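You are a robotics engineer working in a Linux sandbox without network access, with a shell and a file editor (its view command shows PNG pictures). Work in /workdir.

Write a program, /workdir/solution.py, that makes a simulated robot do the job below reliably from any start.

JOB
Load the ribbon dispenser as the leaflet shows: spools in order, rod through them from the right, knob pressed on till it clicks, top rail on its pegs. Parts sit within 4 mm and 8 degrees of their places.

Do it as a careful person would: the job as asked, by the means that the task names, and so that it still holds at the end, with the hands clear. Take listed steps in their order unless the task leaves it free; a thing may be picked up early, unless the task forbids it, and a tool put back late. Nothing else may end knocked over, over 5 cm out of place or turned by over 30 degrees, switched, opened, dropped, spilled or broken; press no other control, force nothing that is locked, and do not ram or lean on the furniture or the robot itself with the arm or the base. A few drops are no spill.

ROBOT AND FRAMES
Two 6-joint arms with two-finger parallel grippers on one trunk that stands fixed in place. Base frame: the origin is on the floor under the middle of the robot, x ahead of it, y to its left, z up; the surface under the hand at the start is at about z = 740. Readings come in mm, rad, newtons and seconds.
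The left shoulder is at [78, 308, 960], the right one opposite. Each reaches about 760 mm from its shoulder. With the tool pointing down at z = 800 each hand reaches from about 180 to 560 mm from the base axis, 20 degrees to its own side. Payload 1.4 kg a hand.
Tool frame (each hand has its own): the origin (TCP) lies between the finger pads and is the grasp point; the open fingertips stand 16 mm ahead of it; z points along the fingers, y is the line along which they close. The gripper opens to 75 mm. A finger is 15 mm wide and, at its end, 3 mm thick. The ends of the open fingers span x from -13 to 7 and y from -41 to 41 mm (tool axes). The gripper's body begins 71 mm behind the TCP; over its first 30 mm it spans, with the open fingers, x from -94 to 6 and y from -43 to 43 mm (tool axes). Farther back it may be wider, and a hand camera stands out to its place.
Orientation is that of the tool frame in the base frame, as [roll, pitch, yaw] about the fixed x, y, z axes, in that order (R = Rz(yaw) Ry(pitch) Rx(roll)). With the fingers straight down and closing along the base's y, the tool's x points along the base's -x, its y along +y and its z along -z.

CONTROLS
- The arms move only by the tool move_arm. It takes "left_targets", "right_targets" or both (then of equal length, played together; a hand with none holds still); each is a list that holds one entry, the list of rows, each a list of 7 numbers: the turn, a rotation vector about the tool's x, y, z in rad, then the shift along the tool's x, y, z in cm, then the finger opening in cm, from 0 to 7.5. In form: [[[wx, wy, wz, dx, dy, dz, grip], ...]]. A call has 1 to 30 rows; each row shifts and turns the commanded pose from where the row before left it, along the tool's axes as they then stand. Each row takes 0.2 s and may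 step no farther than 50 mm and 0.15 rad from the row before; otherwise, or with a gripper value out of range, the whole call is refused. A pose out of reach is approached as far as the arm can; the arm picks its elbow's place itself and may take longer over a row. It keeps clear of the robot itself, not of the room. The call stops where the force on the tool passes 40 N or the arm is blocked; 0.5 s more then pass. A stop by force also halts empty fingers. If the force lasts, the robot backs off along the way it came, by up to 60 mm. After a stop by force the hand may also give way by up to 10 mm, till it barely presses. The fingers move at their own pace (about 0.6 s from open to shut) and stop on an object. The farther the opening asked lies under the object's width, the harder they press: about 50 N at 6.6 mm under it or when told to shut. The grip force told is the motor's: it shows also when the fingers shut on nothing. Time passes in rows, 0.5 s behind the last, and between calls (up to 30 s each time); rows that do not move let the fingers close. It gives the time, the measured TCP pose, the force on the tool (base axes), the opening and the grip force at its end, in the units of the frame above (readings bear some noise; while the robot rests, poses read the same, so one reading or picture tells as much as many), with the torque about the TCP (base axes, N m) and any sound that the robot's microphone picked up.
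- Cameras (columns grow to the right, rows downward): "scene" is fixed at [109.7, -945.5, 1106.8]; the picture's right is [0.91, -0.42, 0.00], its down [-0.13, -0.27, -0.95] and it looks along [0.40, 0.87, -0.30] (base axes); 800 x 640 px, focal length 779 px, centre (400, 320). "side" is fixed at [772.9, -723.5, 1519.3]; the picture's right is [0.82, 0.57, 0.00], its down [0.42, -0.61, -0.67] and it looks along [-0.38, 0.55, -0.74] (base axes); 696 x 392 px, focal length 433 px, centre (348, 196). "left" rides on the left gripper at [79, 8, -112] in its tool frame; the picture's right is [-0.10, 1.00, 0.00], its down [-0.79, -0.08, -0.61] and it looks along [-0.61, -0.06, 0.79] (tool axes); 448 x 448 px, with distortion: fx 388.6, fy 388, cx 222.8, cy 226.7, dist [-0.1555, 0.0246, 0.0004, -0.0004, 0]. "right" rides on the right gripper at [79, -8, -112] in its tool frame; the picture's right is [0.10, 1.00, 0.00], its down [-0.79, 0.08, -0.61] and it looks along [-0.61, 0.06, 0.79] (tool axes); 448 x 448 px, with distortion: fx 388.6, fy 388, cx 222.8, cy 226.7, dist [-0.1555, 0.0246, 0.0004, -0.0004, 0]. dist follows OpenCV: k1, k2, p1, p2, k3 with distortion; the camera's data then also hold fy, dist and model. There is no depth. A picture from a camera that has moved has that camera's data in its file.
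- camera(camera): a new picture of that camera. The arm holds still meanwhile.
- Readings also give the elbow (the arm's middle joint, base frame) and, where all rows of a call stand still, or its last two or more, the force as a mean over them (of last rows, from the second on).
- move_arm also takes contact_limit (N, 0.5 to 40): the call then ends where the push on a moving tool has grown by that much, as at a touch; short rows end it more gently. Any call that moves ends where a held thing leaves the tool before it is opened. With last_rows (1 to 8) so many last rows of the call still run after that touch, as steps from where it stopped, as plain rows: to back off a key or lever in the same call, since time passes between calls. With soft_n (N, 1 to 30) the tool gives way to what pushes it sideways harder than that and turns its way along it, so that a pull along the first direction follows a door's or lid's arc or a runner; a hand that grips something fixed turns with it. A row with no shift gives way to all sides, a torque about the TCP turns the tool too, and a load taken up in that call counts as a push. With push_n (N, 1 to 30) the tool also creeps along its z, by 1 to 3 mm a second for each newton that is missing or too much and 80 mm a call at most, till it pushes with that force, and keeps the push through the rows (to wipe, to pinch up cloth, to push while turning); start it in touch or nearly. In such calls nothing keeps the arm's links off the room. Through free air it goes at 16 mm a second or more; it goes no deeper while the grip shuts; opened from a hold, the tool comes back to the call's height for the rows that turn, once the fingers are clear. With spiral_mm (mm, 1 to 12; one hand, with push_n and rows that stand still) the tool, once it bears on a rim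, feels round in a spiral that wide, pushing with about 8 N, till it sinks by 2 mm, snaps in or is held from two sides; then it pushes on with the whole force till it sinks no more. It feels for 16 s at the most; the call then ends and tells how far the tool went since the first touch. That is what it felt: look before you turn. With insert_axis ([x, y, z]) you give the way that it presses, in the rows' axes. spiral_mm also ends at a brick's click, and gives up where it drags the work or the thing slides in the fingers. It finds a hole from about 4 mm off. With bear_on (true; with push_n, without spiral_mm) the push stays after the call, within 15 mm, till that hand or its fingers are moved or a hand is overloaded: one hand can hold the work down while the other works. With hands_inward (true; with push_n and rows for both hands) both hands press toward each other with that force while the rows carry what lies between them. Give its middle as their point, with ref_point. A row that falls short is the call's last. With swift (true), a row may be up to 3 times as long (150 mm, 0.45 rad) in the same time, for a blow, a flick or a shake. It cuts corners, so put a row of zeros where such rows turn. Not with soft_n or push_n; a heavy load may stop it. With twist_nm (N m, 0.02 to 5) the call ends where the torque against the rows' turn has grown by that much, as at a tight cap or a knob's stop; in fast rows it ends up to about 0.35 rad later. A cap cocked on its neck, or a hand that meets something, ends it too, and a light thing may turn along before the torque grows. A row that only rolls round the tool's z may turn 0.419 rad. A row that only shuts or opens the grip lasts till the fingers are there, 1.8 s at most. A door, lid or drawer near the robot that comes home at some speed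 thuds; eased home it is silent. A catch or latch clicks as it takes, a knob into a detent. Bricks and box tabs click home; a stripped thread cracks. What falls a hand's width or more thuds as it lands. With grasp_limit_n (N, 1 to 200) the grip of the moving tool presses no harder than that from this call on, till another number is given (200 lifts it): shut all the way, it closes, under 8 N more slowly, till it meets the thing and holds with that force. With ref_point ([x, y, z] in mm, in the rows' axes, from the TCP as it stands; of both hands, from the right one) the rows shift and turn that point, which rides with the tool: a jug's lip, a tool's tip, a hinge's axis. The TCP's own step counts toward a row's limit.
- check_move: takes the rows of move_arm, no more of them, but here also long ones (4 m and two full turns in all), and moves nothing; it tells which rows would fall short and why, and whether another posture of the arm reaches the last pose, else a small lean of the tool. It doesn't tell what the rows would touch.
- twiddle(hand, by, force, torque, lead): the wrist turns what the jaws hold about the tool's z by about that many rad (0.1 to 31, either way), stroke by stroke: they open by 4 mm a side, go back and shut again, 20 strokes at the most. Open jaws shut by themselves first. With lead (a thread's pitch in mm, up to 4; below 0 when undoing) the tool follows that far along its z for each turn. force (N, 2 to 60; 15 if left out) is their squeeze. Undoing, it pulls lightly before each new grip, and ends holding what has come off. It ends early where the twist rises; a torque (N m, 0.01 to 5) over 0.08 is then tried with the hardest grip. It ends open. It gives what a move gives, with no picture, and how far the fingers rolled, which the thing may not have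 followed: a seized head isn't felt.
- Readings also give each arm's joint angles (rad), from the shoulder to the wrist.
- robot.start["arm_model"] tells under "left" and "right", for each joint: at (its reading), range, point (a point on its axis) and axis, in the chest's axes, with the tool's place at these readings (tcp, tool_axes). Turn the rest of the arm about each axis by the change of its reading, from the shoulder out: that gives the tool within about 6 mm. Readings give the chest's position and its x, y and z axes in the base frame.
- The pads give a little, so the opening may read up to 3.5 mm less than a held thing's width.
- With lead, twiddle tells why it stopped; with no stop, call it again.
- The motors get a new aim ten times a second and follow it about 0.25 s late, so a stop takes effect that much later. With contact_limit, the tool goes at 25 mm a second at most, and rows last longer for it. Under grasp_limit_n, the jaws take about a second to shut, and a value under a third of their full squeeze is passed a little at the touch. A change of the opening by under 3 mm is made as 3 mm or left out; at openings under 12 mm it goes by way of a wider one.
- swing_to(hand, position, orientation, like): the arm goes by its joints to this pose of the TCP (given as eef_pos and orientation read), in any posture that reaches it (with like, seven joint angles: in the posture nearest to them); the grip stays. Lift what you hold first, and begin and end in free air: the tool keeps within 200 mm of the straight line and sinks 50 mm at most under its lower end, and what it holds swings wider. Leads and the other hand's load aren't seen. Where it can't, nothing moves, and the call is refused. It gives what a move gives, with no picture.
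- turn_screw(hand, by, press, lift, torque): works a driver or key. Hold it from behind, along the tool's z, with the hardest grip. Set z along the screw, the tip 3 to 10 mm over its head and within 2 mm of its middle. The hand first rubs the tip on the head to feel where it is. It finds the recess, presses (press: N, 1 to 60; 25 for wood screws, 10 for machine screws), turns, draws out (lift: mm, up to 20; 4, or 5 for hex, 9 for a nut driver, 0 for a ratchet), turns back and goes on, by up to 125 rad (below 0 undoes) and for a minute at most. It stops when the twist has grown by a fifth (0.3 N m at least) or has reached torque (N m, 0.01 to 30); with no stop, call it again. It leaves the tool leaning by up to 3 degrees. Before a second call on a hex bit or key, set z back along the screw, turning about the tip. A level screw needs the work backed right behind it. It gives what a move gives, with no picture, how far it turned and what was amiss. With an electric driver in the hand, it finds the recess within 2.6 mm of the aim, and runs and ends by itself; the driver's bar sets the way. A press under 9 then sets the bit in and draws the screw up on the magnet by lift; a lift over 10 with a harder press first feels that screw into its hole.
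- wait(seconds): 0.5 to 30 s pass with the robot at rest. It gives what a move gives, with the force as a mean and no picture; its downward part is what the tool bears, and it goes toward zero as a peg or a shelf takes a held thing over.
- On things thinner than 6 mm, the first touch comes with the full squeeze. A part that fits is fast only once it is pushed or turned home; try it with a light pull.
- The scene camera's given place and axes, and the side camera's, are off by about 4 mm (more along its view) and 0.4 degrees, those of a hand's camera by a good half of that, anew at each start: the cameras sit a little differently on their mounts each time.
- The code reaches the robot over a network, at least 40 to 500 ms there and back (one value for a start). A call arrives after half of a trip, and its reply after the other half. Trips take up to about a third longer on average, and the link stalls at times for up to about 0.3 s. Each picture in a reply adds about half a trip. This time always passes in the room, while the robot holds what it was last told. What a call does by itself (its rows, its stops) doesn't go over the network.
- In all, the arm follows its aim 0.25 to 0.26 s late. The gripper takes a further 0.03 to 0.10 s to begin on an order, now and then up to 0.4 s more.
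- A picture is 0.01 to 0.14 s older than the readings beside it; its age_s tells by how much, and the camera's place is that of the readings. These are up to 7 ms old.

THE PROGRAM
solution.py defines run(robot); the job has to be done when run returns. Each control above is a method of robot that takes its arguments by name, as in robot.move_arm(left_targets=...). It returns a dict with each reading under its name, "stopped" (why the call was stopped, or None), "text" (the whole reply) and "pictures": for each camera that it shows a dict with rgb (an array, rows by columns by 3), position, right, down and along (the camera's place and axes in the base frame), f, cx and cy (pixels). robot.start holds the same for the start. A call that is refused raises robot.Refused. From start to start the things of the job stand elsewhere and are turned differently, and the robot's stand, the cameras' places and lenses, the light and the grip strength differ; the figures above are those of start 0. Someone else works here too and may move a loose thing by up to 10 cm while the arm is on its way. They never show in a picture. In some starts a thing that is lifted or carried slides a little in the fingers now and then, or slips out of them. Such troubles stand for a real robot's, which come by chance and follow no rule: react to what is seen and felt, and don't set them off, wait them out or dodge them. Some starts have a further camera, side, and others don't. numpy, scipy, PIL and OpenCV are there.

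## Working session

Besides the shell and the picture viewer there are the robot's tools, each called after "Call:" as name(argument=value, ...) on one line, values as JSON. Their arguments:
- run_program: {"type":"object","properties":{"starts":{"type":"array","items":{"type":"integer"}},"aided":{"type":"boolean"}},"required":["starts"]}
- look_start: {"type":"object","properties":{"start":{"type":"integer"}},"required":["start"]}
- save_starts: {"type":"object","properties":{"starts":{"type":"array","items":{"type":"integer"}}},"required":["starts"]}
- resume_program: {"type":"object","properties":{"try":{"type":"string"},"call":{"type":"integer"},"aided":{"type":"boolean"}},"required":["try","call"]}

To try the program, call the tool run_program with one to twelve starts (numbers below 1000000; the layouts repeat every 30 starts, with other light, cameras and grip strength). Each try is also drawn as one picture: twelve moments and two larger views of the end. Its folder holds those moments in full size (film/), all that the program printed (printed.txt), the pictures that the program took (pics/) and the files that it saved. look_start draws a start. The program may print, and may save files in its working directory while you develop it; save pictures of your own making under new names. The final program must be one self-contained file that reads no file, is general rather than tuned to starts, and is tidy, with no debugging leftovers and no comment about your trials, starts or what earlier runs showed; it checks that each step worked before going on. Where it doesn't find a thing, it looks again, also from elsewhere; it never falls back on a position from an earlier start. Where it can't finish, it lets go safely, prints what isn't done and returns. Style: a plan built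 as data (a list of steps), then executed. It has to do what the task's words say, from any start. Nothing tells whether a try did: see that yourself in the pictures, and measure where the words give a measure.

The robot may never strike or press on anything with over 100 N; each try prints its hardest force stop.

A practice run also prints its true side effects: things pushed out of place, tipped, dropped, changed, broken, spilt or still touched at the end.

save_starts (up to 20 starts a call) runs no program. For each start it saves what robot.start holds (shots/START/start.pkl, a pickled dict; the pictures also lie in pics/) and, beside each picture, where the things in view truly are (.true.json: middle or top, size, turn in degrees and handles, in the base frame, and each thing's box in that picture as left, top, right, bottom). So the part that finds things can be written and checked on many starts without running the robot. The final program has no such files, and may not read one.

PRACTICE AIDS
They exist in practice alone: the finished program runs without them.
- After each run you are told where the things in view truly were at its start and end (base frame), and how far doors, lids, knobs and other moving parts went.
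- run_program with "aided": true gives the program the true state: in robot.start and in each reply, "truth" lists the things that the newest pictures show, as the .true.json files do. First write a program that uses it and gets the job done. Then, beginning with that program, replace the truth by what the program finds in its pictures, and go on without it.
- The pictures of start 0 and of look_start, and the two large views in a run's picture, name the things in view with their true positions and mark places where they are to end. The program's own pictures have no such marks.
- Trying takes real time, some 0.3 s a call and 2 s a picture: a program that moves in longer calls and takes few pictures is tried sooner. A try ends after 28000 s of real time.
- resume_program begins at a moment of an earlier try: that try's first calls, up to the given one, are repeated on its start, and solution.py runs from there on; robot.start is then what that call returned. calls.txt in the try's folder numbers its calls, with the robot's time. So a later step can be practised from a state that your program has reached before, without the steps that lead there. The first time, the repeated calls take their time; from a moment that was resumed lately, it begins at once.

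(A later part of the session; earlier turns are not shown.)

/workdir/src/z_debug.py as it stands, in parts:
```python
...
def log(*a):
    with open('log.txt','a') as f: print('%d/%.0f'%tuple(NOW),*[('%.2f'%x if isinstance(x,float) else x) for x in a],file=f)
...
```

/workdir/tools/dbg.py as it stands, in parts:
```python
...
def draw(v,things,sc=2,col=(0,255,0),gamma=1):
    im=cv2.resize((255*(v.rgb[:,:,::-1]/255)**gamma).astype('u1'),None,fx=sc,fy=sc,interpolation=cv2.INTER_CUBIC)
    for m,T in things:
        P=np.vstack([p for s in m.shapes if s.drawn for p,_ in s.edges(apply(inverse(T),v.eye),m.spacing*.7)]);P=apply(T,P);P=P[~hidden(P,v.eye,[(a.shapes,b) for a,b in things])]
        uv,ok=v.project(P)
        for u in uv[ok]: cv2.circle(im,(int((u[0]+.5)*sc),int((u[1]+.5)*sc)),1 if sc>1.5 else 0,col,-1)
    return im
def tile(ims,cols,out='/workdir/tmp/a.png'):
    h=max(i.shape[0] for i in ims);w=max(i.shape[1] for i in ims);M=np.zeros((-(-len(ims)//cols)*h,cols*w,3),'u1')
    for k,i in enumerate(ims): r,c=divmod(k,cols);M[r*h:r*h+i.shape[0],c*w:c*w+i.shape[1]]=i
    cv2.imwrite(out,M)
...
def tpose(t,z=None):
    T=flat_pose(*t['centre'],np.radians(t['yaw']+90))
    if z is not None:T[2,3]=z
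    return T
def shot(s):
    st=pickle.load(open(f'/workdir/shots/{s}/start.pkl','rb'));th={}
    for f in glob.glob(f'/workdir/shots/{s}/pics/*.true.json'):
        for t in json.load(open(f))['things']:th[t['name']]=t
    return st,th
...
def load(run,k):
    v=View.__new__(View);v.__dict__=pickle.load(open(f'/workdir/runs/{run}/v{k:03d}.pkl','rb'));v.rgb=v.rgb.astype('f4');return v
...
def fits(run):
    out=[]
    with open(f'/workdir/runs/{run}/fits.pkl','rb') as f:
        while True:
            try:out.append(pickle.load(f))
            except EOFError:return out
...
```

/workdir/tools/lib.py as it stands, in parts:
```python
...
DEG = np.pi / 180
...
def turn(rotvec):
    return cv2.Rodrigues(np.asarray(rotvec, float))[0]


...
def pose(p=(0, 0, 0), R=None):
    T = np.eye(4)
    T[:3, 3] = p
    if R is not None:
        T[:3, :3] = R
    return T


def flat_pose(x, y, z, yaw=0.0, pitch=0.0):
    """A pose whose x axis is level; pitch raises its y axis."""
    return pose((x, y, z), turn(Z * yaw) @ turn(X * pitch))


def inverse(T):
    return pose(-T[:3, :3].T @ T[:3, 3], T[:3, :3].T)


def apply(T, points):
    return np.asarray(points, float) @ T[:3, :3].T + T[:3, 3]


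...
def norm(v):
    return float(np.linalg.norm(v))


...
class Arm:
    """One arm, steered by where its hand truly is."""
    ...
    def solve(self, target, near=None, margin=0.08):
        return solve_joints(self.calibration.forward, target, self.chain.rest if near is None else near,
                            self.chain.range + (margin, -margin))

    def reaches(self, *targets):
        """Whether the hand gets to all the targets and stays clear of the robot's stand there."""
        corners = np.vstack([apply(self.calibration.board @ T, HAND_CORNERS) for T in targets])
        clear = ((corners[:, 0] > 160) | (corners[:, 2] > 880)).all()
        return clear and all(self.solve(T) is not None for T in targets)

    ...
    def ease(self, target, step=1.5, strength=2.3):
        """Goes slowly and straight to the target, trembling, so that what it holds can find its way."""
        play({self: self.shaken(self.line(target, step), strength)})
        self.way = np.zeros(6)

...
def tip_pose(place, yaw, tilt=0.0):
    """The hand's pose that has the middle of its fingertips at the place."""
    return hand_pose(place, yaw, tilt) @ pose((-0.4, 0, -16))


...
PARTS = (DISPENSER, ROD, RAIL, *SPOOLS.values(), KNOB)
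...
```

```bash
cd /workdir/tools; cat > ../tmp/s1.py <<'E'
import re,glob,numpy as np,sys
np.set_printoptions(precision=2,suppress=True,linewidth=170)
for f in sorted(glob.glob('/workdir/runs/%s*/ease.txt'%sys.argv[1])):
    R={'left':[],'right':[]}
    for l in open(f):
        if '(6.0, 2.8)' not in l:continue
        a=[np.array(x.split(),float) for x in re.findall(r'\[([^\]]*)\]',l)];R[l.split()[1]].append(np.r_[int(l.split()[0]),np.concatenate(a)])
    for h,r in R.items():
        r=np.array(r)
        if len(r):
            ok=np.linalg.norm(r[:,1:4],axis=1)<5;r=r[ok]
            print(f.split('/')[3],h,len(r),'err',np.sqrt((r[:,1:7]**2).mean(0)),'q',r[:,7:13].std(0),'bias',r[:,13:].mean(0),r[:,13:].std(0))
E
python ../tmp/s1.py 025; head -30 ../runs/025_start35/ease.txt | cut -c1-160
```

```text
025_start32 left 107 err [1.   1.43 1.45 0.35 0.23 0.18] q [0.09 0.15 0.29 0.43 0.21 0.13] bias [ 0.03 -0.15 -0.13 -0.18 -0.21  0.04] [0.07 0.13 0.13 0.57 0.42 0.09]
025_start32 right 4 err [0.85 1.31 1.83 0.14 0.19 0.29] q [0.17 0.12 0.27 0.22 0.12 0.16] bias [ 0.04 -0.13 -0.12  0.1   0.01 -0.02] [0.04 0.11 0.08 0.07 0.04 0.03]
025_start33 left 49 err [0.77 0.69 0.97 0.13 0.15 0.11] q [0.08 0.16 0.28 0.22 0.11 0.13] bias [-0.06 -0.22 -0.3   0.16 -0.07  0.11] [0.04 0.11 0.13 0.1  0.09 0.06]
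025_start33 right 12 err [0.48 0.91 1.09 0.16 0.16 0.14] q [0.09 0.21 0.48 0.38 0.12 0.18] bias [ 0.   -0.09 -0.07 -0.04 -0.02  0.05] [0.04 0.08 0.13 0.1  0.06 0.06]
025_start34 left 29 err [1.01 0.53 1.17 0.12 0.16 0.1 ] q [0.07 0.11 0.3  0.24 0.1  0.13] bias [ 0.03 -0.08 -0.27  0.07 -0.03  0.09] [0.03 0.05 0.11 0.1  0.07 0.06]
025_start34 right 7 err [1.22 0.81 2.23 0.16 0.25 0.09] q [0.08 0.1  0.53 0.45 0.12 0.12] bias [ 0.02 -0.04 -0.11 -0.04  0.07  0.12] [0.02 0.05 0.16 0.18 0.04 0.06]
025_start35 left 48 err [0.99 0.88 1.35 0.18 0.15 0.13] q [0.07 0.22 0.37 0.3  0.12 0.15] bias [-0.03 -0.09 -0.3   0.17  0.05  0.08] [0.04 0.09 0.14 0.13 0.1  0.08]
025_start35 right 2 err [1.14 0.81 1.46 0.07 0.1  0.16] q [0.03 0.2  0.34 0.09 0.03 0.09] bias [ 0.01  0.03 -0.1   0.06  0.01  0.04] [0.01 0.03 0.1  0.06 0.01 0.04]
32 right (6.0, 2.8) {} [-1.6 -0.9 -1.3 -0.   0.1  0.2] q [-0.03 -0.12  0.56 -0.3  -0.04 -0.22] bias [0. 0. 0. 0. 0. 0.]
33 right (6.0, 2.8) {} [ 0.2  0.7 -1.6  0.1  0.1  0.1] q [ 0.03  0.27 -0.11 -0.12 -0.11 -0.04] bias [ 0.01  0.05 -0.2   0.12  0.02  0.09]
51 left (6.0, 2.8) {} [-1.4  0.5 -2.1 -0.1  0.1 -0. ] q [-0.03 -0.1   0.7  -0.54 -0.16 -0.04] bias [0. 0. 0. 0. 0. 0.]
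52 left (6.0, 2.8) {} [ 0.6  0.2 -1.4  0.   0.2 -0.1] q [-0.08  0.46 -0.54  0.31 -0.11 -0.21] bias [ 0.01  0.04 -0.2   0.2   0.06  0.02]
60 left (6.0, 2.8) {} [-0.8  0.7 -1.4  0.1  0.3 -0.2] q [ 0.    0.09  0.19 -0.03 -0.13 -0.24] bias [ 0.05 -0.14  0.    0.08  0.11  0.1 ]
63 left (6.0, 2.8) {} [ 0.4 -0.9  0.5 -0.3 -0.1 -0.1] q [ 0.01 -0.18  0.17 -0.33 -0.11 -0.12] bias [ 0.04 -0.18 -0.08  0.09  0.16  0.2 ]
64 left (6.0, 2.8) {} [ 0.6 -1.6 -0.8 -0.5 -0.1 -0.1] q [-0.01  0.01  0.11 -0.52 -0.23 -0.12] bias [ 0.04 -0.11 -0.14  0.22  0.2   0.25]
65 left (6.0, 2.8) {} [-0.2 -0.8  0.7 -0.1 -0.1  0.1] q [ 0.07 -0.07 -0.04 -0.03 -0.01  0.18] bias [ 0.04 -0.11 -0.19  0.42  0.3   0.29]
66 left (6.0, 2.8) {} [-0.7 -0.6 -0.9 -0.1 -0.1  0.1] q [ 0.1  -0.08  0.35 -0.42 -0.01  0.16] bias [ 0.02 -0.08 -0.17  0.43  0.3   0.22]
67 left (6.0, 2.8) {} [-0.2  0.  -0.   0.2  0.   0. ] q [ 0.04  0.14 -0.23  0.24  0.08  0.03] bias [-0.02 -0.05 -0.31  0.6   0.3   0.16]
69 left () {'step': 1.0} [ 0.7  0.   0.5 -0.1 -0.1  0.2] q [-0.07 -0.02 -0.09 -0.    0.02  0.16] bias [-0.04 -0.1  -0.22  0.51  0.27  0.14]
70 left () {'step': 3} [ 0.6  0.3  0.5 -0.1  0.   0.1] q [-0.11 -0.02 -0.08  0.07 -0.08 -0.04] bias [-0.04 -0.1  -0.22  0.51  0.27  0.14]
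79 left (6.0, 2.8) {} [-1.9  1.4  1.4  0.3  0.2  0.3] q [ 0.04 -0.39  0.26  0.38  0.23  0.27] bias [-0.04 -0.1  -0.22  0.51  0.27  0.14]
80 left (6.0, 2.8) {} [-2.2  1.9  0.1  0.3  0.3 -0.1] q [-0.04 -0.25  0.36  0.3   0.06 -0.18] bias [-0.06  0.05 -0.33  0.35  0.18  0.04]
81 left (6.0, 2.8) {} [ 0.4  0.2 -2.2  0.2  0.2  0. ] q [-0.02  0.51 -0.32  0.09  0.08 -0.02] bias [-0.04  0.15 -0.47  0.23  0.16  0.11]
89 left (6.0, 2.8) {} [-0.6  0.7 -0.5  0.2  0.1  0.3] q [ 0.05 -0.01  0.1   0.05  0.21  0.27] bias [-0.03 -0.05 -0.34  0.2   0.13  0.11]
92 left (6.0, 2.8) {} [ 0.1 -0.7 -0.3  0.1 -0.1 -0.2] q [ 0.11  0.17 -0.24  0.12  0.13 -0.15] bias [-0.05 -0.04 -0.39  0.18  0.04  0.01]
94 left () {'step': 1.0} [ 1.1 -0.4  1.   0.  -0.2  0.1] q [ 0.   -0.02 -0.2   0.06  0.18  0.02] bias [-0.1  -0.11 -0.29  0.13 -0.01  0.07]
95 left () {'step': 3} [ 0.8  0.  -0.1 -0.1  0.   0.1] q [-0.12  0.07 -0.08 -0.05 -0.12 -0.01] bias [-0.1  -0.11 -0.29  0.13 -0.01  0.07]
104 left (6.0, 2.8) {} [ 0.   0.4  2.3 -0.1 -0.1  0.2] q [-0.05 -0.45  0.33 -0.1  -0.01  0.15] bias [-0.1  -0.11 -0.29  0.13 -0.01  0.07]
112 left (6.0, 2.8) {} [-0.3  0.9 -1.1  0.1  0.3 -0. ] q [-0.12  0.15 -0.03  0.19 -0.23 -0.1 ] bias [-0.08  0.07 -0.42  0.17 -0.01  0.01]
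115 left (6.0, 2.8) {} [-0.4  0.4 -2.2  0.2 -0.   0. ] q [ 0.07  0.16  0.23 -0.29  0.16  0.02] bias [-0.03  0.01 -0.41  0.1   0.09  0.05]
116 left (6.0, 2.8) {} [ 0.8 -1.3  0.2 -0.1 -0.1  0.1] q [ 0.06  0.2  -0.39  0.04  0.1   0.19] bias [-0.05 -0.05 -0.5   0.21  0.02  0.04]
117 left (6.0, 2.8) {} [ 0.1  0.2  1.9 -0.2  0.1 -0.2] q [-0.09 -0.21 -0.07  0.27 -0.24 -0.25] bias [-0.08 -0.13 -0.34  0.2  -0.02 -0.04]
118 left (6.0, 2.8) {} [-1.1  0.8 -0.   0.2 -0.   0.1] q [ 0.1  -0.22  0.38 -0.09  0.2   0.18] bias [-0.04 -0.05 -0.32  0.09  0.08  0.06]
119 left (6.0, 2.8) {} [ 1.  -2.4 -0.2 -0.3 -0.  -0.1] q [ 0.03  0.32 -0.45 -0.15 -0.2  -0.  ] bias [-0.08  0.04 -0.47  0.13 -0.   -0.01]
121 left () {'step': 1.0} [-0.4 -0.3  0.2 -0.1  0.1 -0. ] q [ 0.04 -0.03  0.01  0.02 -0.08  0.04] bias [-0.09 -0.08 -0.29  0.18  0.08 -0.01]
122 left () {'step': 3} [ 1.3  0.2  1.9 -0.  -0.1  0.1] q [-0.13 -0.1  -0.27  0.31  0.   -0.09] bias [-0.09 -0.08 -0.29  0.18  0.08 -0.01]
131 left (6.0, 2.8) {} [-1.3  0.3 -1.  -0.1  0.3  0. ] q [-0.06  0.05  0.19  0.01 -0.15 -0.03] bias [-0.09 -0.08 -0.29  0.18  0.08 -0.01]
132 left (6.0, 2.8) {} [-0.3  1.4 -0.8  0.2 -0.  -0.1] q [-0.1   0.01  0.18 -0.1   0.18 -0.26] bias [-0.07 -0.1  -0.36  0.18  0.14  0.  ]
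```

```bash
cd /workdir/runs/025_start32; cat > /workdir/tools/lg.sh <<'E'
#!/bin/bash
# lg.sh RUN from to : log lines between calls, without survey looks
awk -F/ -v a=$2 -v b=$3 '$1>=a && $1<=b' /workdir/runs/$1/log.txt | sed -e 's/creep [0-9.]* //; s/\(look [0-9]* [a-z]*\) True/\1/; s/  */ /g; s/\/[0-9]*//' | awk '/> recover/{s=1} /scene/{if(s)s=2} /look/{if(s==1)next; s=0} {if(s==2 && /fit/ && $(NF-4)>0.7)next; print}' | cut -c1-130
E
chmod +x /workdir/tools/lg.sh; /workdir/tools/lg.sh 025_start32 40 200; awk '$1>=60 && $1<=96' ease.txt | cut -c1-130
```

```text
45 look 12 right [-0.3 1. 0. 0.1 -0. 0.1] at [-39. 1. 138.] grip 72.70
45 fit dispenser [ 0. 0.4 -0.1 -0.1 0.1 0.1] sup 0.84 merit 0.65 n 591
46 STEP 3 load the red spool real 210
49 look 13 left [-0.7 -0.6 -0.1 -0.2 0.1 -0. ] at [ 94. 280. 101.] grip 74.90
49 fit red spool [-0.1 -0. 0. -0. -0. 0.1] sup 0.91 merit 0.84 n 139
49 > grip left red spool
54 look 14 left [ 0.4 1. 0.6 0. -0.1 0.1] at [ 95. 282. 36.] grip 74.90
54 fit red spool [-0.1 -0. -0. -0. -0. -0.1] sup 0.71 merit 0.59 n 136
58 look 15 left [-0.7 -0.2 -0.2 -0.1 0. 0.1] at [ 5. 61. 113.] grip 49.70
58 fit red spool [-0.1 0.1 -0.2 0.1 -0. -0.1] sup 0.73 merit 0.60 n 91
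58 fit dispenser [ 0.1 -0.1 -0.1 -0.1 -0. 0.1] sup 0.89 merit 0.66 n 281
64 look 16 left [-0.5 -0.5 -0.3 0. 0.1 -0.1] at [ 5. 70. 69.] grip 49.30
64 fit red spool [ 0.1 -0.4 -0.2 0.4 -0. 0. ] sup 0.45 merit 0.23 n 58
64 fit red spool [ 0. -0.4 -0.3 0.5 -0. -0. ] sup 0.45 merit 0.23 n 58
64 fit red spool [-0. -1.6 1.9 0.1 0. 0.1] sup 0.07 merit 0.05 n 55
64 fit red spool [ 0.1 1.1 0.9 -4. 0. -0.3] sup 0.46 merit 0.27 n 54
64 fit red spool [ 0. -1.6 -2.2 6.6 -0. 0.2] sup 0.45 merit 0.22 n 58
64 fit dispenser [ 0.1 0.2 -0.1 -0. -0. 0.1] sup 0.87 merit 0.55 n 275
74 look 17 left [0.3 0.2 0. 0.1 0. 0. ] at [ 4. 69. 67.] grip 49.30
74 fit red spool [ 0.2 -0.3 0.6 -1.2 -0. 0.3] sup 0.51 merit 0.33 n 55
74 fit red spool [ 0.1 -0. 0.3 -0.3 -0. 0.1] sup 0.51 merit 0.32 n 55
74 fit red spool [-0. -1.8 3.4 -1.3 -0. 0.2] sup 0.28 merit 0.18 n 54
74 fit red spool [ 0.1 1.4 1.9 -6.7 -0. -0.1] sup 0.46 merit 0.30 n 54
74 fit red spool [-0. -0.8 -0.3 2.7 0. 0.2] sup 0.50 merit 0.26 n 56
74 fit dispenser [ 0.5 0.5 -0.1 -0. 0. 0.5] sup 0.84 merit 0.59 n 265
80 look 18 left [ 0.1 0.1 0.2 0. -0.1 0.1] at [ 4. 69. 68.] grip 49.30
80 fit red spool [-0. 0.2 -0.3 0.8 0. 0. ] sup 0.53 merit 0.34 n 55
80 fit red spool [-0. 0.2 -0.3 0.8 0. 0. ] sup 0.53 merit 0.34 n 55
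80 fit red spool [ 0.1 0.1 0.9 -2. -0. -0.1] sup 0.09 merit 0.04 n 54
80 fit red spool [-0. 1.5 1.6 -6.1 -0. -0.1] sup 0.54 merit 0.35 n 54
80 fit red spool [-0. -0.8 -1.6 4.5 0.1 0.4] sup 0.64 merit 0.49 n 58
80 fit dispenser [ 0.2 0.2 -0.1 -0. -0. 0.1] sup 0.85 merit 0.61 n 267
91 look 19 left [-0.2 0.2 0. -0. 0.1 -0.1] at [ 5. 69. 67.] grip 49.30
91 fit red spool [-0.1 0.4 0.3 -0. 0. -0.1] sup 0.59 merit 0.35 n 54
91 fit red spool [-0.1 0.4 0.3 -0. 0. -0.1] sup 0.59 merit 0.35 n 54
91 fit red spool [ 0. -2. 2.5 0.2 0. -0. ] sup 0.09 merit 0.05 n 55
91 fit red spool [-0. 1.5 1.9 -6.6 -0.1 -0.1] sup 0.54 merit 0.35 n 54
91 fit red spool [-0. -0.8 -1. 3.7 0.1 0.3] sup 0.62 merit 0.32 n 58
91 fit dispenser [-0. -0. -0.1 -0.1 -0. 0. ] sup 0.89 merit 0.64 n 271
94 SAY load the red spool: the red spool stays on top of a divider
94 > recover load the red spool
94 > free_hands
99 > put_down left
125 scene 28
129 look 29 left [ 0.1 0.5 -0.3 -0.1 0.1 0.1] at [ 95. 275. 103.] grip 74.90
129 fit red spool [-0.1 -0. 0. 0. -0. 0.1] sup 0.88 merit 0.82 n 139
129 > grip left red spool
134 look 30 left [-0.5 -0.4 0.2 -0.1 -0. -0. ] at [ 95. 275. 36.] grip 74.90
134 fit red spool [-0.1 0. 0. -0. -0. -0. ] sup 0.71 merit 0.60 n 136
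138 look 31 left [-0.6 -0.4 -0.2 -0. -0. -0. ] at [ 4. 63. 116.] grip 49.70
138 fit red spool [-0.2 -0.3 -0.2 0. 0. 0.1] sup 0.82 merit 0.68 n 93
138 fit dispenser [-0. -0.1 -0.1 -0.1 0. 0. ] sup 0.90 merit 0.68 n 287
143 look 32 left [ 0.3 0.1 -0. 0. 0. 0. ] at [ 4. 70. 71.] grip 49.70
143 fit red spool [ 0.1 -0.9 0.6 0.1 0. -0.1] sup 0.50 merit 0.20 n 56
143 fit red spool [ 0.1 -0.9 0.6 0. 0. -0.1] sup 0.50 merit 0.20 n 56
143 fit red spool [ 0. 0.1 0.1 -0.6 -0. -0.1] sup 0.13 merit 0.05 n 55
143 fit red spool [ 0.2 0.2 2.4 -6.5 -0.1 -0.2] sup 0.50 merit 0.30 n 54
143 fit red spool [ 0. -2. -1.6 6.6 0.1 0. ] sup 0.53 merit 0.28 n 58
143 fit dispenser [ 0.2 0.3 -0.1 -0. -0. 0.1] sup 0.84 merit 0.57 n 264
156 look 33 left [-0.5 -0.7 0.1 0. -0.1 -0.1] at [ 4. 67. 65.] grip 49.70
156 fit red spool [-0. -0.2 0.2 -0.4 -0. 0.1] sup 0.56 merit 0.24 n 55
156 fit red spool [-0. -0.1 0.2 -0.4 -0. 0.1] sup 0.56 merit 0.24 n 55
156 fit red spool [-0.1 -1.9 3.6 -2.1 -0. 0.3] sup 0.63 merit 0.41 n 57
156 fit dispenser [ 0.3 0.5 -0.1 -0. -0.1 0.3] sup 0.85 merit 0.59 n 271
168 look 34 left [ 0.7 0.5 -0. -0. -0.1 0.2] at [ 3. 73. 92.] grip 65.50
168 fit dispenser [ 0.1 1. -0.1 -0.1 -0. 0.2] sup 0.86 merit 0.54 n 404
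168 fit red spool [-0. 1.4 -0. 0. 0. 0.1] sup 0.86 merit 0.78 n 50
168 STEP 4 load the black spool real 523
171 look 35 left [ 0. -0.4 0. 0. -0.1 -0.1] at [ 2. 244. 99.] grip 74.90
171 fit black spool [ 0. -0.2 -0. -0. -0. 0.1] sup 0.85 merit 0.54 n 130
171 > grip left black spool
177 look 36 left [ 0.2 0.1 0. 0.1 -0. 0. ] at [ 5. 230. 34.] grip 74.90
177 fit black spool [-0.1 -0.2 -0.1 0. 0. -0. ] sup 0.88 merit 0.49 n 105
181 look 37 left [ 0.3 0.4 0.1 -0. -0.1 0.1] at [ 4. 46. 110.] grip 47.90
181 fit black spool [-0.1 0.8 -2.5 -1.6 -0. -0. ] sup 0.15 merit 0.04 n 93
181 fit black spool [ 0.1 1.1 -0.8 -0. 0. -0.1] sup 0.11 merit 0.03 n 93
181 fit black spool [ 0. 0.8 -1.4 1.7 0. -0.2] sup 0.21 merit 0.09 n 95
181 fit black spool [-0.2 1.1 -0.4 0.3 0. -0. ] sup 0.18 merit 0.04 n 91
181 fit black spool [-0. 0.3 -2.2 -4.1 -0.1 0.2] sup 0.18 merit 0.06 n 92
181 SAY load the black spool: the black spool doesn't show in the hand
181 > recover load the black spool
181 > free_hands
186 > put_down left
60 left (6.0, 2.8) {} [ 0.1 -0.7 -2.5 -0.1 -0.  -0.1] q [ 0.03  0.17  0.24 -0.53 -0.07 -0.01] bias [-0.04 -0.04 -0.13 -0.03 -0.03 
61 left (6.0, 2.8) {} [-0.5  0.4 -2.5  0.1  0.2 -0.1] q [ 0.01  0.27  0.11 -0.13 -0.07 -0.11] bias [-0.05 -0.1  -0.22  0.17 -0.   
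62 left (6.0, 2.8) {} [ 0.8  1.   0.8 -0.  -0.1  0.1] q [-0.12 -0.23  0.25 -0.13  0.1  -0.06] bias [-0.06 -0.21 -0.27  0.23  0.02 
65 left (6.0, 2.8) {} [-1.2  0.7 -1.8  0.2  0.2  0.1] q [ 0.04  0.11  0.26 -0.12 -0.06  0.17] bias [-0.01 -0.12 -0.37  0.28 -0.01 
66 left (6.0, 2.8) {} [ 1.2 -1.5  1.  -0.1 -0.2 -0.1] q [ 0.05  0.12 -0.48  0.1   0.1  -0.05] bias [-0.02 -0.17 -0.47  0.32  0.01 
67 left (6.0, 2.8) {} [-0.3  0.7  2.1  0.3  0.2  0. ] q [-0.01  0.01 -0.48  0.79  0.05  0.02] bias [-0.04 -0.22 -0.28  0.28 -0.03 
68 left (6.0, 2.8) {} [ 0.1  1.   0.7  0.  -0.1  0.1] q [-0.06 -0.23  0.26 -0.04  0.08 -0.01] bias [-0.04 -0.22 -0.08  0.08 -0.05 
69 left (6.0, 2.8) {} [ 0.6  0.1  0.2  0.  -0.1  0. ] q [-0.04  0.06 -0.14  0.08  0.08 -0.04] bias [-0.01 -0.13 -0.19  0.1  -0.08 
71 left () {'step': 1.0} [ 1.7 -0.7  5.9 -0.3 -0.4 -0. ] q [-0.08 -0.59 -0.35  0.43  0.04 -0.1 ] bias [ 0.   -0.15 -0.13  0.07 -0.
72 left (6.0, 2.8) {} [-0.3  0.4 -1.   0.   0.2  0.1] q [-0.03  0.1   0.06 -0.03 -0.09  0.02] bias [ 0.   -0.15 -0.13  0.07 -0.11 
75 left (6.0, 2.8) {} [ 0.2 -0.7  0.2 -0.1 -0.   0. ] q [ 0.02  0.05 -0.15 -0.   -0.04  0.05] bias [ 0.02 -0.19 -0.16  0.08 -0.08 
77 left () {'step': 1.0} [ 0.9 -1.2  6.4 -0.3 -0.3  0.2] q [ 0.   -0.62 -0.41  0.56  0.05  0.17] bias [ 0.01 -0.22 -0.1   0.08 -0.
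78 left (6.0, 2.8) {} [-0.4  0.3  0.6  0.1  0.2 -0.1] q [-0.02  0.01 -0.16  0.32 -0.12 -0.12] bias [ 0.01 -0.22 -0.1   0.08 -0.06 
81 left (6.0, 2.8) {} [ 0.   0.9 -1.1  0.1 -0.  -0. ] q [-0.05 -0.02  0.33 -0.24  0.07 -0.05] bias [ 0.02 -0.22 -0.03 -0.04 -0.01 
82 left (6.0, 2.8) {} [-0.8 -0.2  0.9  0.1  0.1  0.1] q [ 0.08 -0.01 -0.19  0.32  0.    0.18] bias [ 0.04 -0.21 -0.16  0.05 -0.04 
83 left (6.0, 2.8) {} [ 0.2  1.3 -0.2  0.2  0.   0.1] q [-0.09  0.01  0.06  0.11  0.1   0.01] bias [ 0.   -0.21 -0.09 -0.07 -0.04 
84 left (6.0, 2.8) {} [-0.8  0.7 -0.9  0.2  0.2 -0. ] q [ 0.01  0.12  0.02  0.15 -0.04 -0.02] bias [ 0.04 -0.21 -0.11 -0.12 -0.08 
85 left (6.0, 2.8) {} [-0.1 -0.9  0.4 -0.1 -0.2  0. ] q [ 0.13 -0.11  0.09 -0.21  0.15  0.13] bias [ 0.04 -0.26 -0.12 -0.18 -0.07 
87 left () {'step': 1.0} [ 1.7 -2.   6.4 -0.5 -0.5  0. ] q [ 0.03 -0.6  -0.46  0.34  0.12  0.07] bias [-0.02 -0.22 -0.16 -0.09 -0.
88 left (6.0, 2.8) {} [ 1.5 -1.2  1.4 -0.4 -0.1 -0. ] q [-0.13 -0.03 -0.32 -0.02 -0.23 -0.12] bias [-0.02 -0.22 -0.16 -0.09 -0.13 
89 left (6.0, 2.8) {} [ 0.5 -0.4 -1.5  0.1 -0.1  0.1] q [ 0.03  0.25 -0.1  -0.17  0.16  0.13] bias [ 0.04 -0.21 -0.03 -0.09 -0.04 
92 left (6.0, 2.8) {} [-0.3 -0.1  0.6 -0.   0.1 -0.1] q [ 0.01 -0.06 -0.04  0.13 -0.1  -0.12] bias [ 0.02 -0.31  0.01 -0.02 -0.1  
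94 left () {'step': 1.0} [ 0.6 -0.6  6.4 -0.1 -0.3  0. ] q [ 0.03 -0.65 -0.33  0.65  0.17  0.04] bias [ 0.02 -0.28  0.03 -0.07 -0.
```

```bash
cd /workdir/tools; cat > ../tmp/v1.py <<'E'
import sys;sys.path.insert(0,'/workdir/tools')
from dbg import *
# v1.py run gamma k[:name:idx]...  zoomed crops round the first fit of each view
run=sys.argv[1];F=fits(run);M={m.name:m for m in PARTS};ims=[]
for a in sys.argv[3:]:
    k=int(a);v=load(run,k);th={}
    for n,vs,T,_,_ in F:
        if k in vs:th.setdefault(n,T)
    im=draw(v,[(M[n],T) for n,T in th.items()],2,gamma=float(sys.argv[2]));im=np.ascontiguousarray(im[::-1,::-1][220:820,148:748]);cv2.putText(im,a,(4,18),0,.6,(0,255,255),2);ims.append(im)
tile(ims,3)
E
cp ../tmp/v1.py zoom.py; python zoom.py 025_start32 0.7 15 16 19 34 36 37
```

```text
(no output)
```

View /workdir/tmp/a.png

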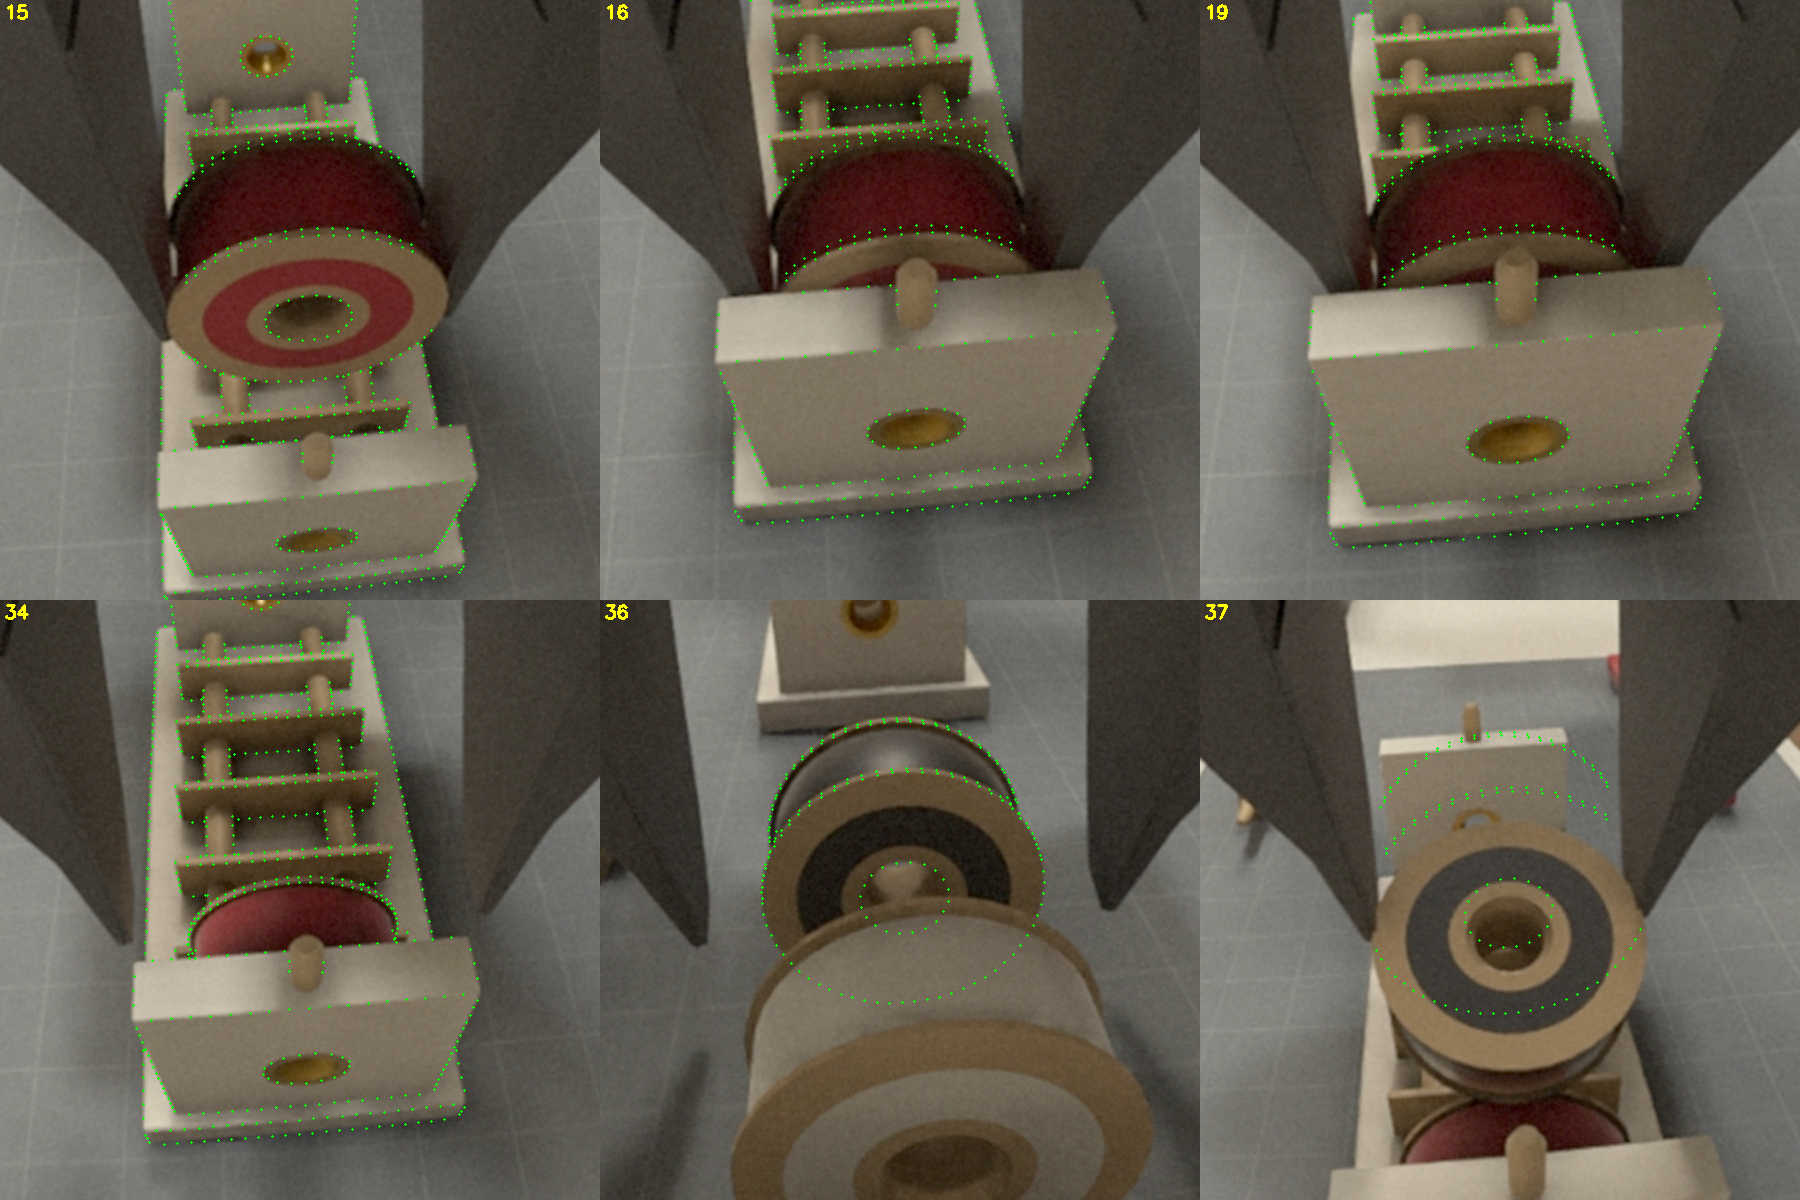

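```bash
cd /workdir/runs; for r in 025_start3[2-5] 023_start0; do echo $r; grep "left () {'step': 1.0}" $r/ease.txt | sed 's/left () {.step.: 1.0}//; s/ q .*//; s/  */ /g' | awk '{printf "%s:%s ",$1,($2=="["?$5:$4)}'; echo; grep STEP $r/log.txt | awk '{printf "%s:%s ",$1,$3}'; echo; done;  /workdir/tools/lg.sh 025_start32 200 480 | grep -v "sup 0.[89]" | cut -c1-110
```

```text
025_start32
71:5.9 77:6.4 87:6.4 94:6.4 150:7.2 163:-0.6 235:-0.4 264:-2.1 292:-0.2 319:1.7 379:8.8 522:0.9 
0/0:0 1/0:1 22/35:2 46/120:3 168/452:4 240/625:5 269/698:6 297/770:7 352/879:8 527/1326:9 
025_start33
140:5.6 147:7.4 155:8.3 161:7.6 211:0.4 235:-0.1 260:1.4 288:1.6 313:2.8 338:1.1 
0/0:0 1/0:1 22/38:2 119/292:3 216/542:4 240/599:5 265/661:6 293/737:7 318/800:8 343/862:9 389/967:10 415/1038:11 420/1045:12 453/1124:13 
025_start34
85:1.1 110:1.5 137:6.3 144:1.3 172:-1.1 
0/0:0 1/0:1 22/34:2 66/171:3 90/226:4 115/284:5 149/371:6 177/443:7 
025_start35
69:0.5 94:1. 121:0.2 148:5.4 158:0.9 186:0.2 213:0.7 
0/0:0 1/0:1 22/39:2 46/141:3 74/218:4 99/279:5 126/349:6 163/458:7 191/534:8 218/606:9 
023_start0
82:-0.5 105:0.5 130:1.6 155:0.6 181:4.4 188:2.6 213:0.5 
0/0:0 1/0:1 22/41:2 61/172:3 87/242:4 110/297:5 135/360:6 160/425:7 193/520:8 218/584:9 266/704:10 
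201 look 41 right [ 0. -0.2 0.1 -0. -0.1 -0.1] at [ 2. -302. 155.] grip 72.70
204 look 42 left [-0.2 0.3 0. 0. 0.1 0. ] at [ 49. 257. 156.] grip 74.90
206 look 43 right [-0.2 0.4 -0.2 0. 0.1 0.1] at [ 49. -256. 155.] grip 72.70
209 look 44 left [ 0. 0.3 -0.1 0. 0. -0. ] at [ -0. 113. 154.] grip 74.90
211 look 45 right [-0.2 0. -0. 0. 0. -0. ] at [ 1. -110. 156.] grip 72.70
212 scene 46
212 fit black spool [-0.9 0.5 -0.1 0. 0. 6.3] sup 0.29 merit 0.09 n 529
212 FIND black spool [ 3.9 -10.5 36.2] yaw 152.55 pitch 5.53 sup 0.35 merit 0.14
212 fit pink spool [ 0. -0. 0. -0. 0. 0.] sup 0.79 merit 0.58 n 439
212 fit green spool [-0.2 0. -0. 0. -0. -0. ] sup 0.79 merit 0.59 n 322
212 fit white spool [-0. 0. 0.1 0. 0. 0. ] sup 0.79 merit 0.59 n 445
216 look 47 left [ 0.3 0.5 0. -0. -0. 0.1] at [ 4. 250. 99.] grip 74.90
216 > grip left black spool
220 look 48 left [ 0. -0.6 0.2 0. -0. -0.1] at [ 5. 236. 34.] grip 74.90
224 look 49 left [-0.6 -0.4 -0.1 -0.1 -0. -0. ] at [ 2. 45. 114.] grip 49.70
224 fit black spool [-0.1 -0.1 0. -0.1 -0. 0. ] sup 0.71 merit 0.48 n 96
228 look 50 left [-0.1 -0. 0.2 -0.1 -0. -0. ] at [ 4. 48. 67.] grip 49.70
228 fit black spool [ 0. -0.3 -0.2 0.3 0. -0.1] sup 0.67 merit 0.34 n 75
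240 look 51 left [ 0.8 0.7 0.5 -0. -0.1 0.2] at [ 5. 47. 94.] grip 65.50
240 STEP 5 load the pink spool real 671
243 look 52 left [ 0.1 1. -0.1 -0. 0. 0.1] at [ 96. 186. 102.] grip 74.90
243 fit pink spool [-0.1 0.1 -0.1 0. 0. 0.2] sup 0.69 merit 0.58 n 131
243 > grip left pink spool
248 look 53 left [-0.1 -0.1 0.3 0. -0. 0. ] at [ 94. 173. 35.] grip 74.90
248 fit pink spool [-0.1 -0.1 -0.1 -0. -0. -0.2] sup 0.76 merit 0.57 n 105
252 look 54 left [-0.3 0.1 -0.1 -0.1 -0.1 0.1] at [ 5. 16. 114.] grip 49.30
252 fit pink spool [-0.1 0.3 -0.3 0.3 0. 0. ] sup 0.77 merit 0.61 n 95
257 look 55 left [-0.5 -0.4 -0.2 0.1 0. -0.1] at [ 5. 22. 68.] grip 49.30
257 fit pink spool [-0.1 -0.1 -0.1 0.1 0. -0.1] sup 0.65 merit 0.53 n 74
269 look 56 left [-0.2 -0.1 0.1 -0.1 -0. -0. ] at [ 4. 23. 94.] grip 65.50
269 fit pink spool [-0.2 1.4 -0. -0. -0. -0.1] sup 0.75 merit 0.57 n 96
269 STEP 6 load the green spool real 729
272 look 57 left [-0. 0.4 -0. 0. 0.1 0.1] at [ 96. 357. 101.] grip 74.90
272 > grip left green spool
276 look 58 left [ 0.1 -1. 0.3 0.1 0. -0.1] at [ 96. 340. 35.] grip 74.90
276 fit green spool [ 0. 0. -0. 0. -0. -0.1] sup 0.74 merit 0.56 n 129
280 look 59 left [ 0.8 0.7 0.3 -0.1 -0. 0.1] at [ 7. -8. 114.] grip 49.30
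280 fit green spool [ 0.1 -0. -1.9 0.3 0. -0. ] sup 0.71 merit 0.49 n 95
285 look 60 left [ 0.2 0.1 0. -0.1 0. -0.1] at [ 5. -5. 69.] grip 49.30
285 fit green spool [-0.1 -0.1 -0.1 0.2 0. -0. ] sup 0.68 merit 0.50 n 71
297 look 61 left [ 0.6 1. -0.5 0. -0. 0.1] at [ 7. -7. 98.] grip 65.20
297 STEP 7 load the white spool real 785
300 look 62 left [ 0.3 0.3 -0.3 0. 0. -0. ] at [ 5. 298. 100.] grip 74.90
300 fit white spool [-0.1 -0.1 -0. -0. -0. 0.1] sup 0.70 merit 0.38 n 130
300 > grip left white spool
304 look 63 left [ 0.1 -0.4 0.1 -0. -0.1 -0. ] at [ 5. 284. 36.] grip 74.90
308 look 64 left [-0.9 -0.3 0.3 -0. -0. -0. ] at [ 7. -40. 116.] grip 49.30
308 fit white spool [-0.1 0.2 -0. 0.1 0. 0.1] sup 0.67 merit 0.22 n 94
308 fit white spool [-0.1 0.2 -0. 0.1 0. 0.1] sup 0.67 merit 0.22 n 94
308 fit white spool [-0. -0.9 2.8 -7.3 -0.1 -0. ] sup 0.25 merit 0.06 n 95
308 fit white spool [-0.3 -2.5 -1.7 -2.6 -0. -0.2] sup 0.70 merit 0.40 n 99
312 look 65 left [-0.3 -0.1 0.2 -0. -0.1 -0. ] at [ 6. -31. 71.] grip 49.30
324 look 66 left [ 0.1 0.2 -0.1 -0. -0. 0. ] at [ 5. -30. 99.] grip 65.20
324 fit white spool [-0.1 3.2 -0. -0. -0. 0.5] sup 0.69 merit 0.37 n 93
324 SAY load the white spool: the white spool doesn't sit in its place
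324 > recover load the white spool
324 > free_hands
352 scene 75
352 fit white spool [ 0.1 -2. -0.3 -0. -0. 0. ] sup 0.66 merit 0.33 n 470
352 STEP 8 load the blue spool real 867
356 look 76 left [ 0.2 0.5 -0.1 -0. -0. 0.2] at [ 97. 253. 103.] grip 74.90
356 > grip left blue spool
360 look 77 left [-0.3 -1. 0.2 0. 0. -0.2] at [ 94. 231. 36.] grip 74.90
364 look 78 left [-0.1 -1.3 0.7 -0.2 -0.2 0.1] at [ 7. -52. 117.] grip 48.60
364 fit blue spool [ 0. 1.5 -1.1 10.1 0.2 -0.3] sup 0.69 merit 0.45 n 90
364 fit dispenser [ 0.1 -0.3 -0.1 0.1 -0. -0.1] sup 0.78 merit 0.38 n 65
372 look 79 left [ 1. 1. 0.3 -0.1 -0.1 0.1] at [ 5. -53. 67.] grip 48.60
386 look 80 left [0.2 0.7 0.2 0. 0. 0.1] at [ 5. -54. 67.] grip 48.60
386 fit blue spool [-0.1 0.2 -0.1 0.7 0. 0. ] sup 0.72 merit 0.23 n 61
386 fit blue spool [-0.1 0.2 -0.1 0.7 0. 0. ] sup 0.74 merit 0.24 n 61
386 fit blue spool [-0.1 0.2 1.1 5.5 0.1 -0.1] sup 0.67 merit 0.63 n 46
386 fit dispenser [-1.9 -1.5 0.1 -0.1 -0. -1.1] sup 0.68 merit 0.17 n 34
386 FIND dispenser [ 62.2 -64.1 0. ] yaw 24.66 pitch -0.03 sup 0.19 merit 0.07
386 FIND dispenser [0. 0. 0.] yaw -0.00 pitch 0.00 sup 0.00 merit 0.00
386 SAY load the blue spool: the dispenser isn't where it was seen
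386 > recover load the blue spool
386 > free_hands
391 > put_down left
417 scene 89
417 fit blue spool [-1.9 0.6 -2.3 5.5 0.4 5.5] sup 0.20 merit 0.02 n 548
417 FIND blue spool [ 76.1 185.1 41. ] yaw 129.87 pitch 84.57 sup 0.27 merit 0.06
418 > lay_ready left blue spool
421 look 90 left [ 0.4 0.8 0.2 -0.1 0.1 0. ] at [ 97. 197. 97.] grip 74.50
421 > grip left blue spool
429 look 91 left [-0.3 -1.3 0.3 0. -0. -0.2] at [ 96. 173. 29.] grip 74.50
436 look 92 left [-0.2 -0.3 0. -0. -0. -0.1] at [ 93. 178. 26.] grip 74.50
440 look 93 left [ 0.4 0.4 -0.1 -0.1 -0.1 0.1] at [ 91. 179. 25.] grip 74.50
441 > put_down left
450 look 94 left [ 0.2 0.1 0. -0.1 -0. -0. ] at [ 98. 254. 104.] grip 74.90
450 > grip left blue spool
456 look 95 left [ 0.1 -0.2 0.2 -0. 0. -0.1] at [ 95. 231. 34.] grip 74.90
460 look 96 left [-0.1 0.1 0.3 -0. -0. 0. ] at [ 2. -58. 115.] grip 49.30
466 look 97 left [-0.1 0.3 -0.4 0.1 -0. 0. ] at [ 3. -62. 67.] grip 49.00
466 FIND dispenser [ 79.5 -84.1 0. ] yaw 29.93 pitch 0.00 sup 0.09 merit 0.02
466 FIND dispenser [0. 0. 0.] yaw -0.00 pitch 0.00 sup 0.00 merit 0.00
466 SAY load the blue spool: the dispenser isn't where it was seen
466 > recover load the blue spool
466 > free_hands
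471 > put_down left
```

```bash
cd /workdir/tools; cat reach.py | head -30; cat > ../tmp/r1.py <<'E'
import sys;sys.path.insert(0,'/workdir/tools')
from dbg import *
for s in range(30):
    st,th=shot(s);B=tpose(th['grey project board'],746)
    class R:start=st
    import lib;lib.camera_mount=lambda *a:None
    L=Arm(R,'left',B);Rr=Arm(R,'right',B)
    if s==0:print(L.chain.range/DEG)
    handy=apply(inverse(B),(370,-90,746));D=flat_pose(np.clip(handy[0],-100,40),np.clip(handy[1],-45,75),0)
    o=[]
    for name,P in (('home',flat_pose(95,223,27.6)),('slot',D@pose((0,-67.5,40.6))),('up',D@pose((0,-67.5,105)))):
        r=[]
        for lean in (0,8,15,-8,22):
            T=P@pose(R=turn(-Y*lean*DEG))@tip_pose((0,-3.5,-11),90*DEG,0)
            if L.reaches(T):r.append((lean,int(L.solve(T)[5]/DEG)))
        o.append((name,r[:1]))
    rr=[]
    for tilt in (0,-3,-10):
        G=tip_pose((0,-100.5,-8),-90*DEG,tilt*DEG)
        rr.append([next((lean for lean in (0,8,15,-8,22,30) if Rr.reaches(P@pose(R=turn(-Y*lean*DEG))@G)),None) for P in (flat_pose(110,-240,20),D@pose((0,20,40)),D@pose((0,-225,40)))])
    print(s,D[:2,3].round(),o,rr)
E
python ../tmp/r1.py
```

```text
from dbg import *
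class Rb: pass
def arms_of(s):
    st,th=shot(s);rb=Rb();rb.start=st;B=tpose(th['grey project board'],746)
    return {h:Arm(rb,h,B) for h in('left','right')},B,th
if __name__=='__main__':
    A=[arms_of(s) for s in range(30)]
    print(A[0][0]['left'].chain.range)
    print([tuple(B[:2,3].astype(int).tolist()) for a,B,_ in A])
    def n(h,p,yaw,tilt,lean=0): return sum(a[h].solve(hand_pose(p,yaw*DEG,tilt*DEG,lean*DEG)) is not None for a,B,_ in A)
    for z in(120,160,200):
        print('look z',z,[(t,n('left',(-80,270,z),0,t),n('right',(-80,-270,z),0,t)) for t in(-20,-10,0,10)])
    for p in((95,167),(95,335),(5,223)):
      for tilt in (0,22,32):
        print('spool',p,tilt,[(l,n('left',(*p,36),-90,tilt,l),n('left',(*p,110),-90,tilt,l)) for l in(0,15,30,45)])
[[-148.  173.]
 [ -88.  118.]
 [   2.  175.]
 [ -88.   88.]
 [   2.  178.]
 [-118.  118.]]
0 [-33.  75.] [('home', []), ('slot', []), ('up', [])] [[0, 0, 0], [0, 0, 0], [8, 0, 0]]
1 [-7. 54.] [('home', [(0, 112)]), ('slot', []), ('up', [])] [[0, 0, 0], [0, 0, 0], [0, 0, 0]]
2 [9. 9.] [('home', [(0, 107)]), ('slot', []), ('up', [])] [[0, 0, 0], [0, 0, 0], [0, 0, 0]]
3 [-100.  -45.] [('home', [(0, 96)]), ('slot', []), ('up', [])] [[8, 0, 0], [8, 0, 0], [15, 0, 0]]
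4 [-17. -40.] [('home', [(0, 102)]), ('slot', []), ('up', [])] [[0, 0, 0], [0, 0, 0], [0, 0, 0]]
5 [-16.  61.] [('home', [(-8, 112)]), ('slot', []), ('up', [])] [[0, 0, 0], [0, 0, 0], [0, 0, 0]]
6 [-19. -36.] [('home', [(0, 103)]), ('slot', []), ('up', [])] [[0, 0, 0], [0, 0, 0], [0, 0, 0]]
7 [-70.  52.] [('home', [(0, 108)]), ('slot', []), ('up', [])] [[0, 0, 0], [8, 0, 0], [8, 0, 0]]
8 [-100.  -45.] [('home', [(0, 97)]), ('slot', []), ('up', [])] [[8, 0, 0], [8, 0, 0], [15, 0, 0]]
9 [-56.  75.] [('home', []), ('slot', []), ('up', [])] [[15, 0, 0], [15, 0, 0], [22, 0, 0]]
10 [-43. -45.] [('home', [(0, 100)]), ('slot', []), ('up', [])] [[0, 0, 0], [0, 0, 0], [0, 0, 0]]
11 [-63. -45.] [('home', [(0, 96)]), ('slot', []), ('up', [])] [[0, 0, 0], [0, 0, 0], [0, 0, 0]]
12 [-100.  -45.] [('home', [(0, 97)]), ('slot', []), ('up', [])] [[0, 0, 0], [8, 0, 0], [8, 0, 0]]
13 [-76.  75.] [('home', []), ('slot', []), ('up', [])] [[15, 0, 0], [15, 0, 0], [22, 0, 0]]
14 [ -6. -34.] [('home', [(0, 103)]), ('slot', []), ('up', [])] [[0, 0, 0], [0, 0, 0], [0, 0, 0]]
15 [-13. -45.] [('home', [(0, 95)]), ('slot', []), ('up', [])] [[0, 0, 0], [0, 0, 0], [0, 0, 0]]
16 [-40.  75.] [('home', []), ('slot', []), ('up', [])] [[8, 0, 0], [8, 0, 0], [8, 0, 0]]
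17 [ -3. -45.] [('home', [(0, 95)]), ('slot', []), ('up', [])] [[0, 0, 0], [0, 0, 0], [0, 0, 0]]
18 [-8. 25.] [('home', [(0, 107)]), ('slot', []), ('up', [])] [[0, 0, 0], [0, 0, 0], [0, 0, 0]]
19 [-10.  15.] [('home', [(0, 108)]), ('slot', []), ('up', [])] [[0, 0, 0], [0, 0, 0], [0, 0, 0]]
20 [-13.  61.] [('home', [(0, 111)]), ('slot', []), ('up', [])] [[0, 0, 0], [0, 0, 0], [0, 0, 0]]
21 [-100.  -45.] [('home', [(0, 95)]), ('slot', []), ('up', [])] [[8, 0, 0], [8, 0, 0], [8, 0, 0]]
22 [-22.  42.] [('home', [(0, 110)]), ('slot', []), ('up', [])] [[0, 0, 0], [0, 0, 0], [0, 0, 0]]
23 [ 40. -42.] [('home', [(0, 104)]), ('slot', []), ('up', [])] [[0, 0, 0], [0, 0, 0], [0, 0, 0]]
24 [-100.  -45.] [('home', [(8, 95)]), ('slot', []), ('up', [])] [[0, 0, 0], [0, 0, 0], [8, 0, 0]]
25 [-11.  32.] [('home', [(0, 108)]), ('slot', []), ('up', [])] [[0, 0, 0], [0, 0, 0], [0, 0, 0]]
26 [ 5. -7.] [('home', [(0, 108)]), ('slot', []), ('up', [])] [[0, 0, 0], [0, 0, 0], [0, 0, 0]]
27 [-8. 39.] [('home', [(0, 110)]), ('slot', []), ('up', [])] [[0, 0, 0], [0, 0, 0], [0, 0, 0]]
28 [-17. -31.] [('home', [(0, 103)]), ('slot', []), ('up', [])] [[0, 0, 0], [0, 0, 0], [0, 0, 0]]
29 [-57. -25.] [('home', [(0, 103)]), ('slot', []), ('up', [])] [[0, 0, 0], [0, 0, 0], [0, 0, 0]]
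```

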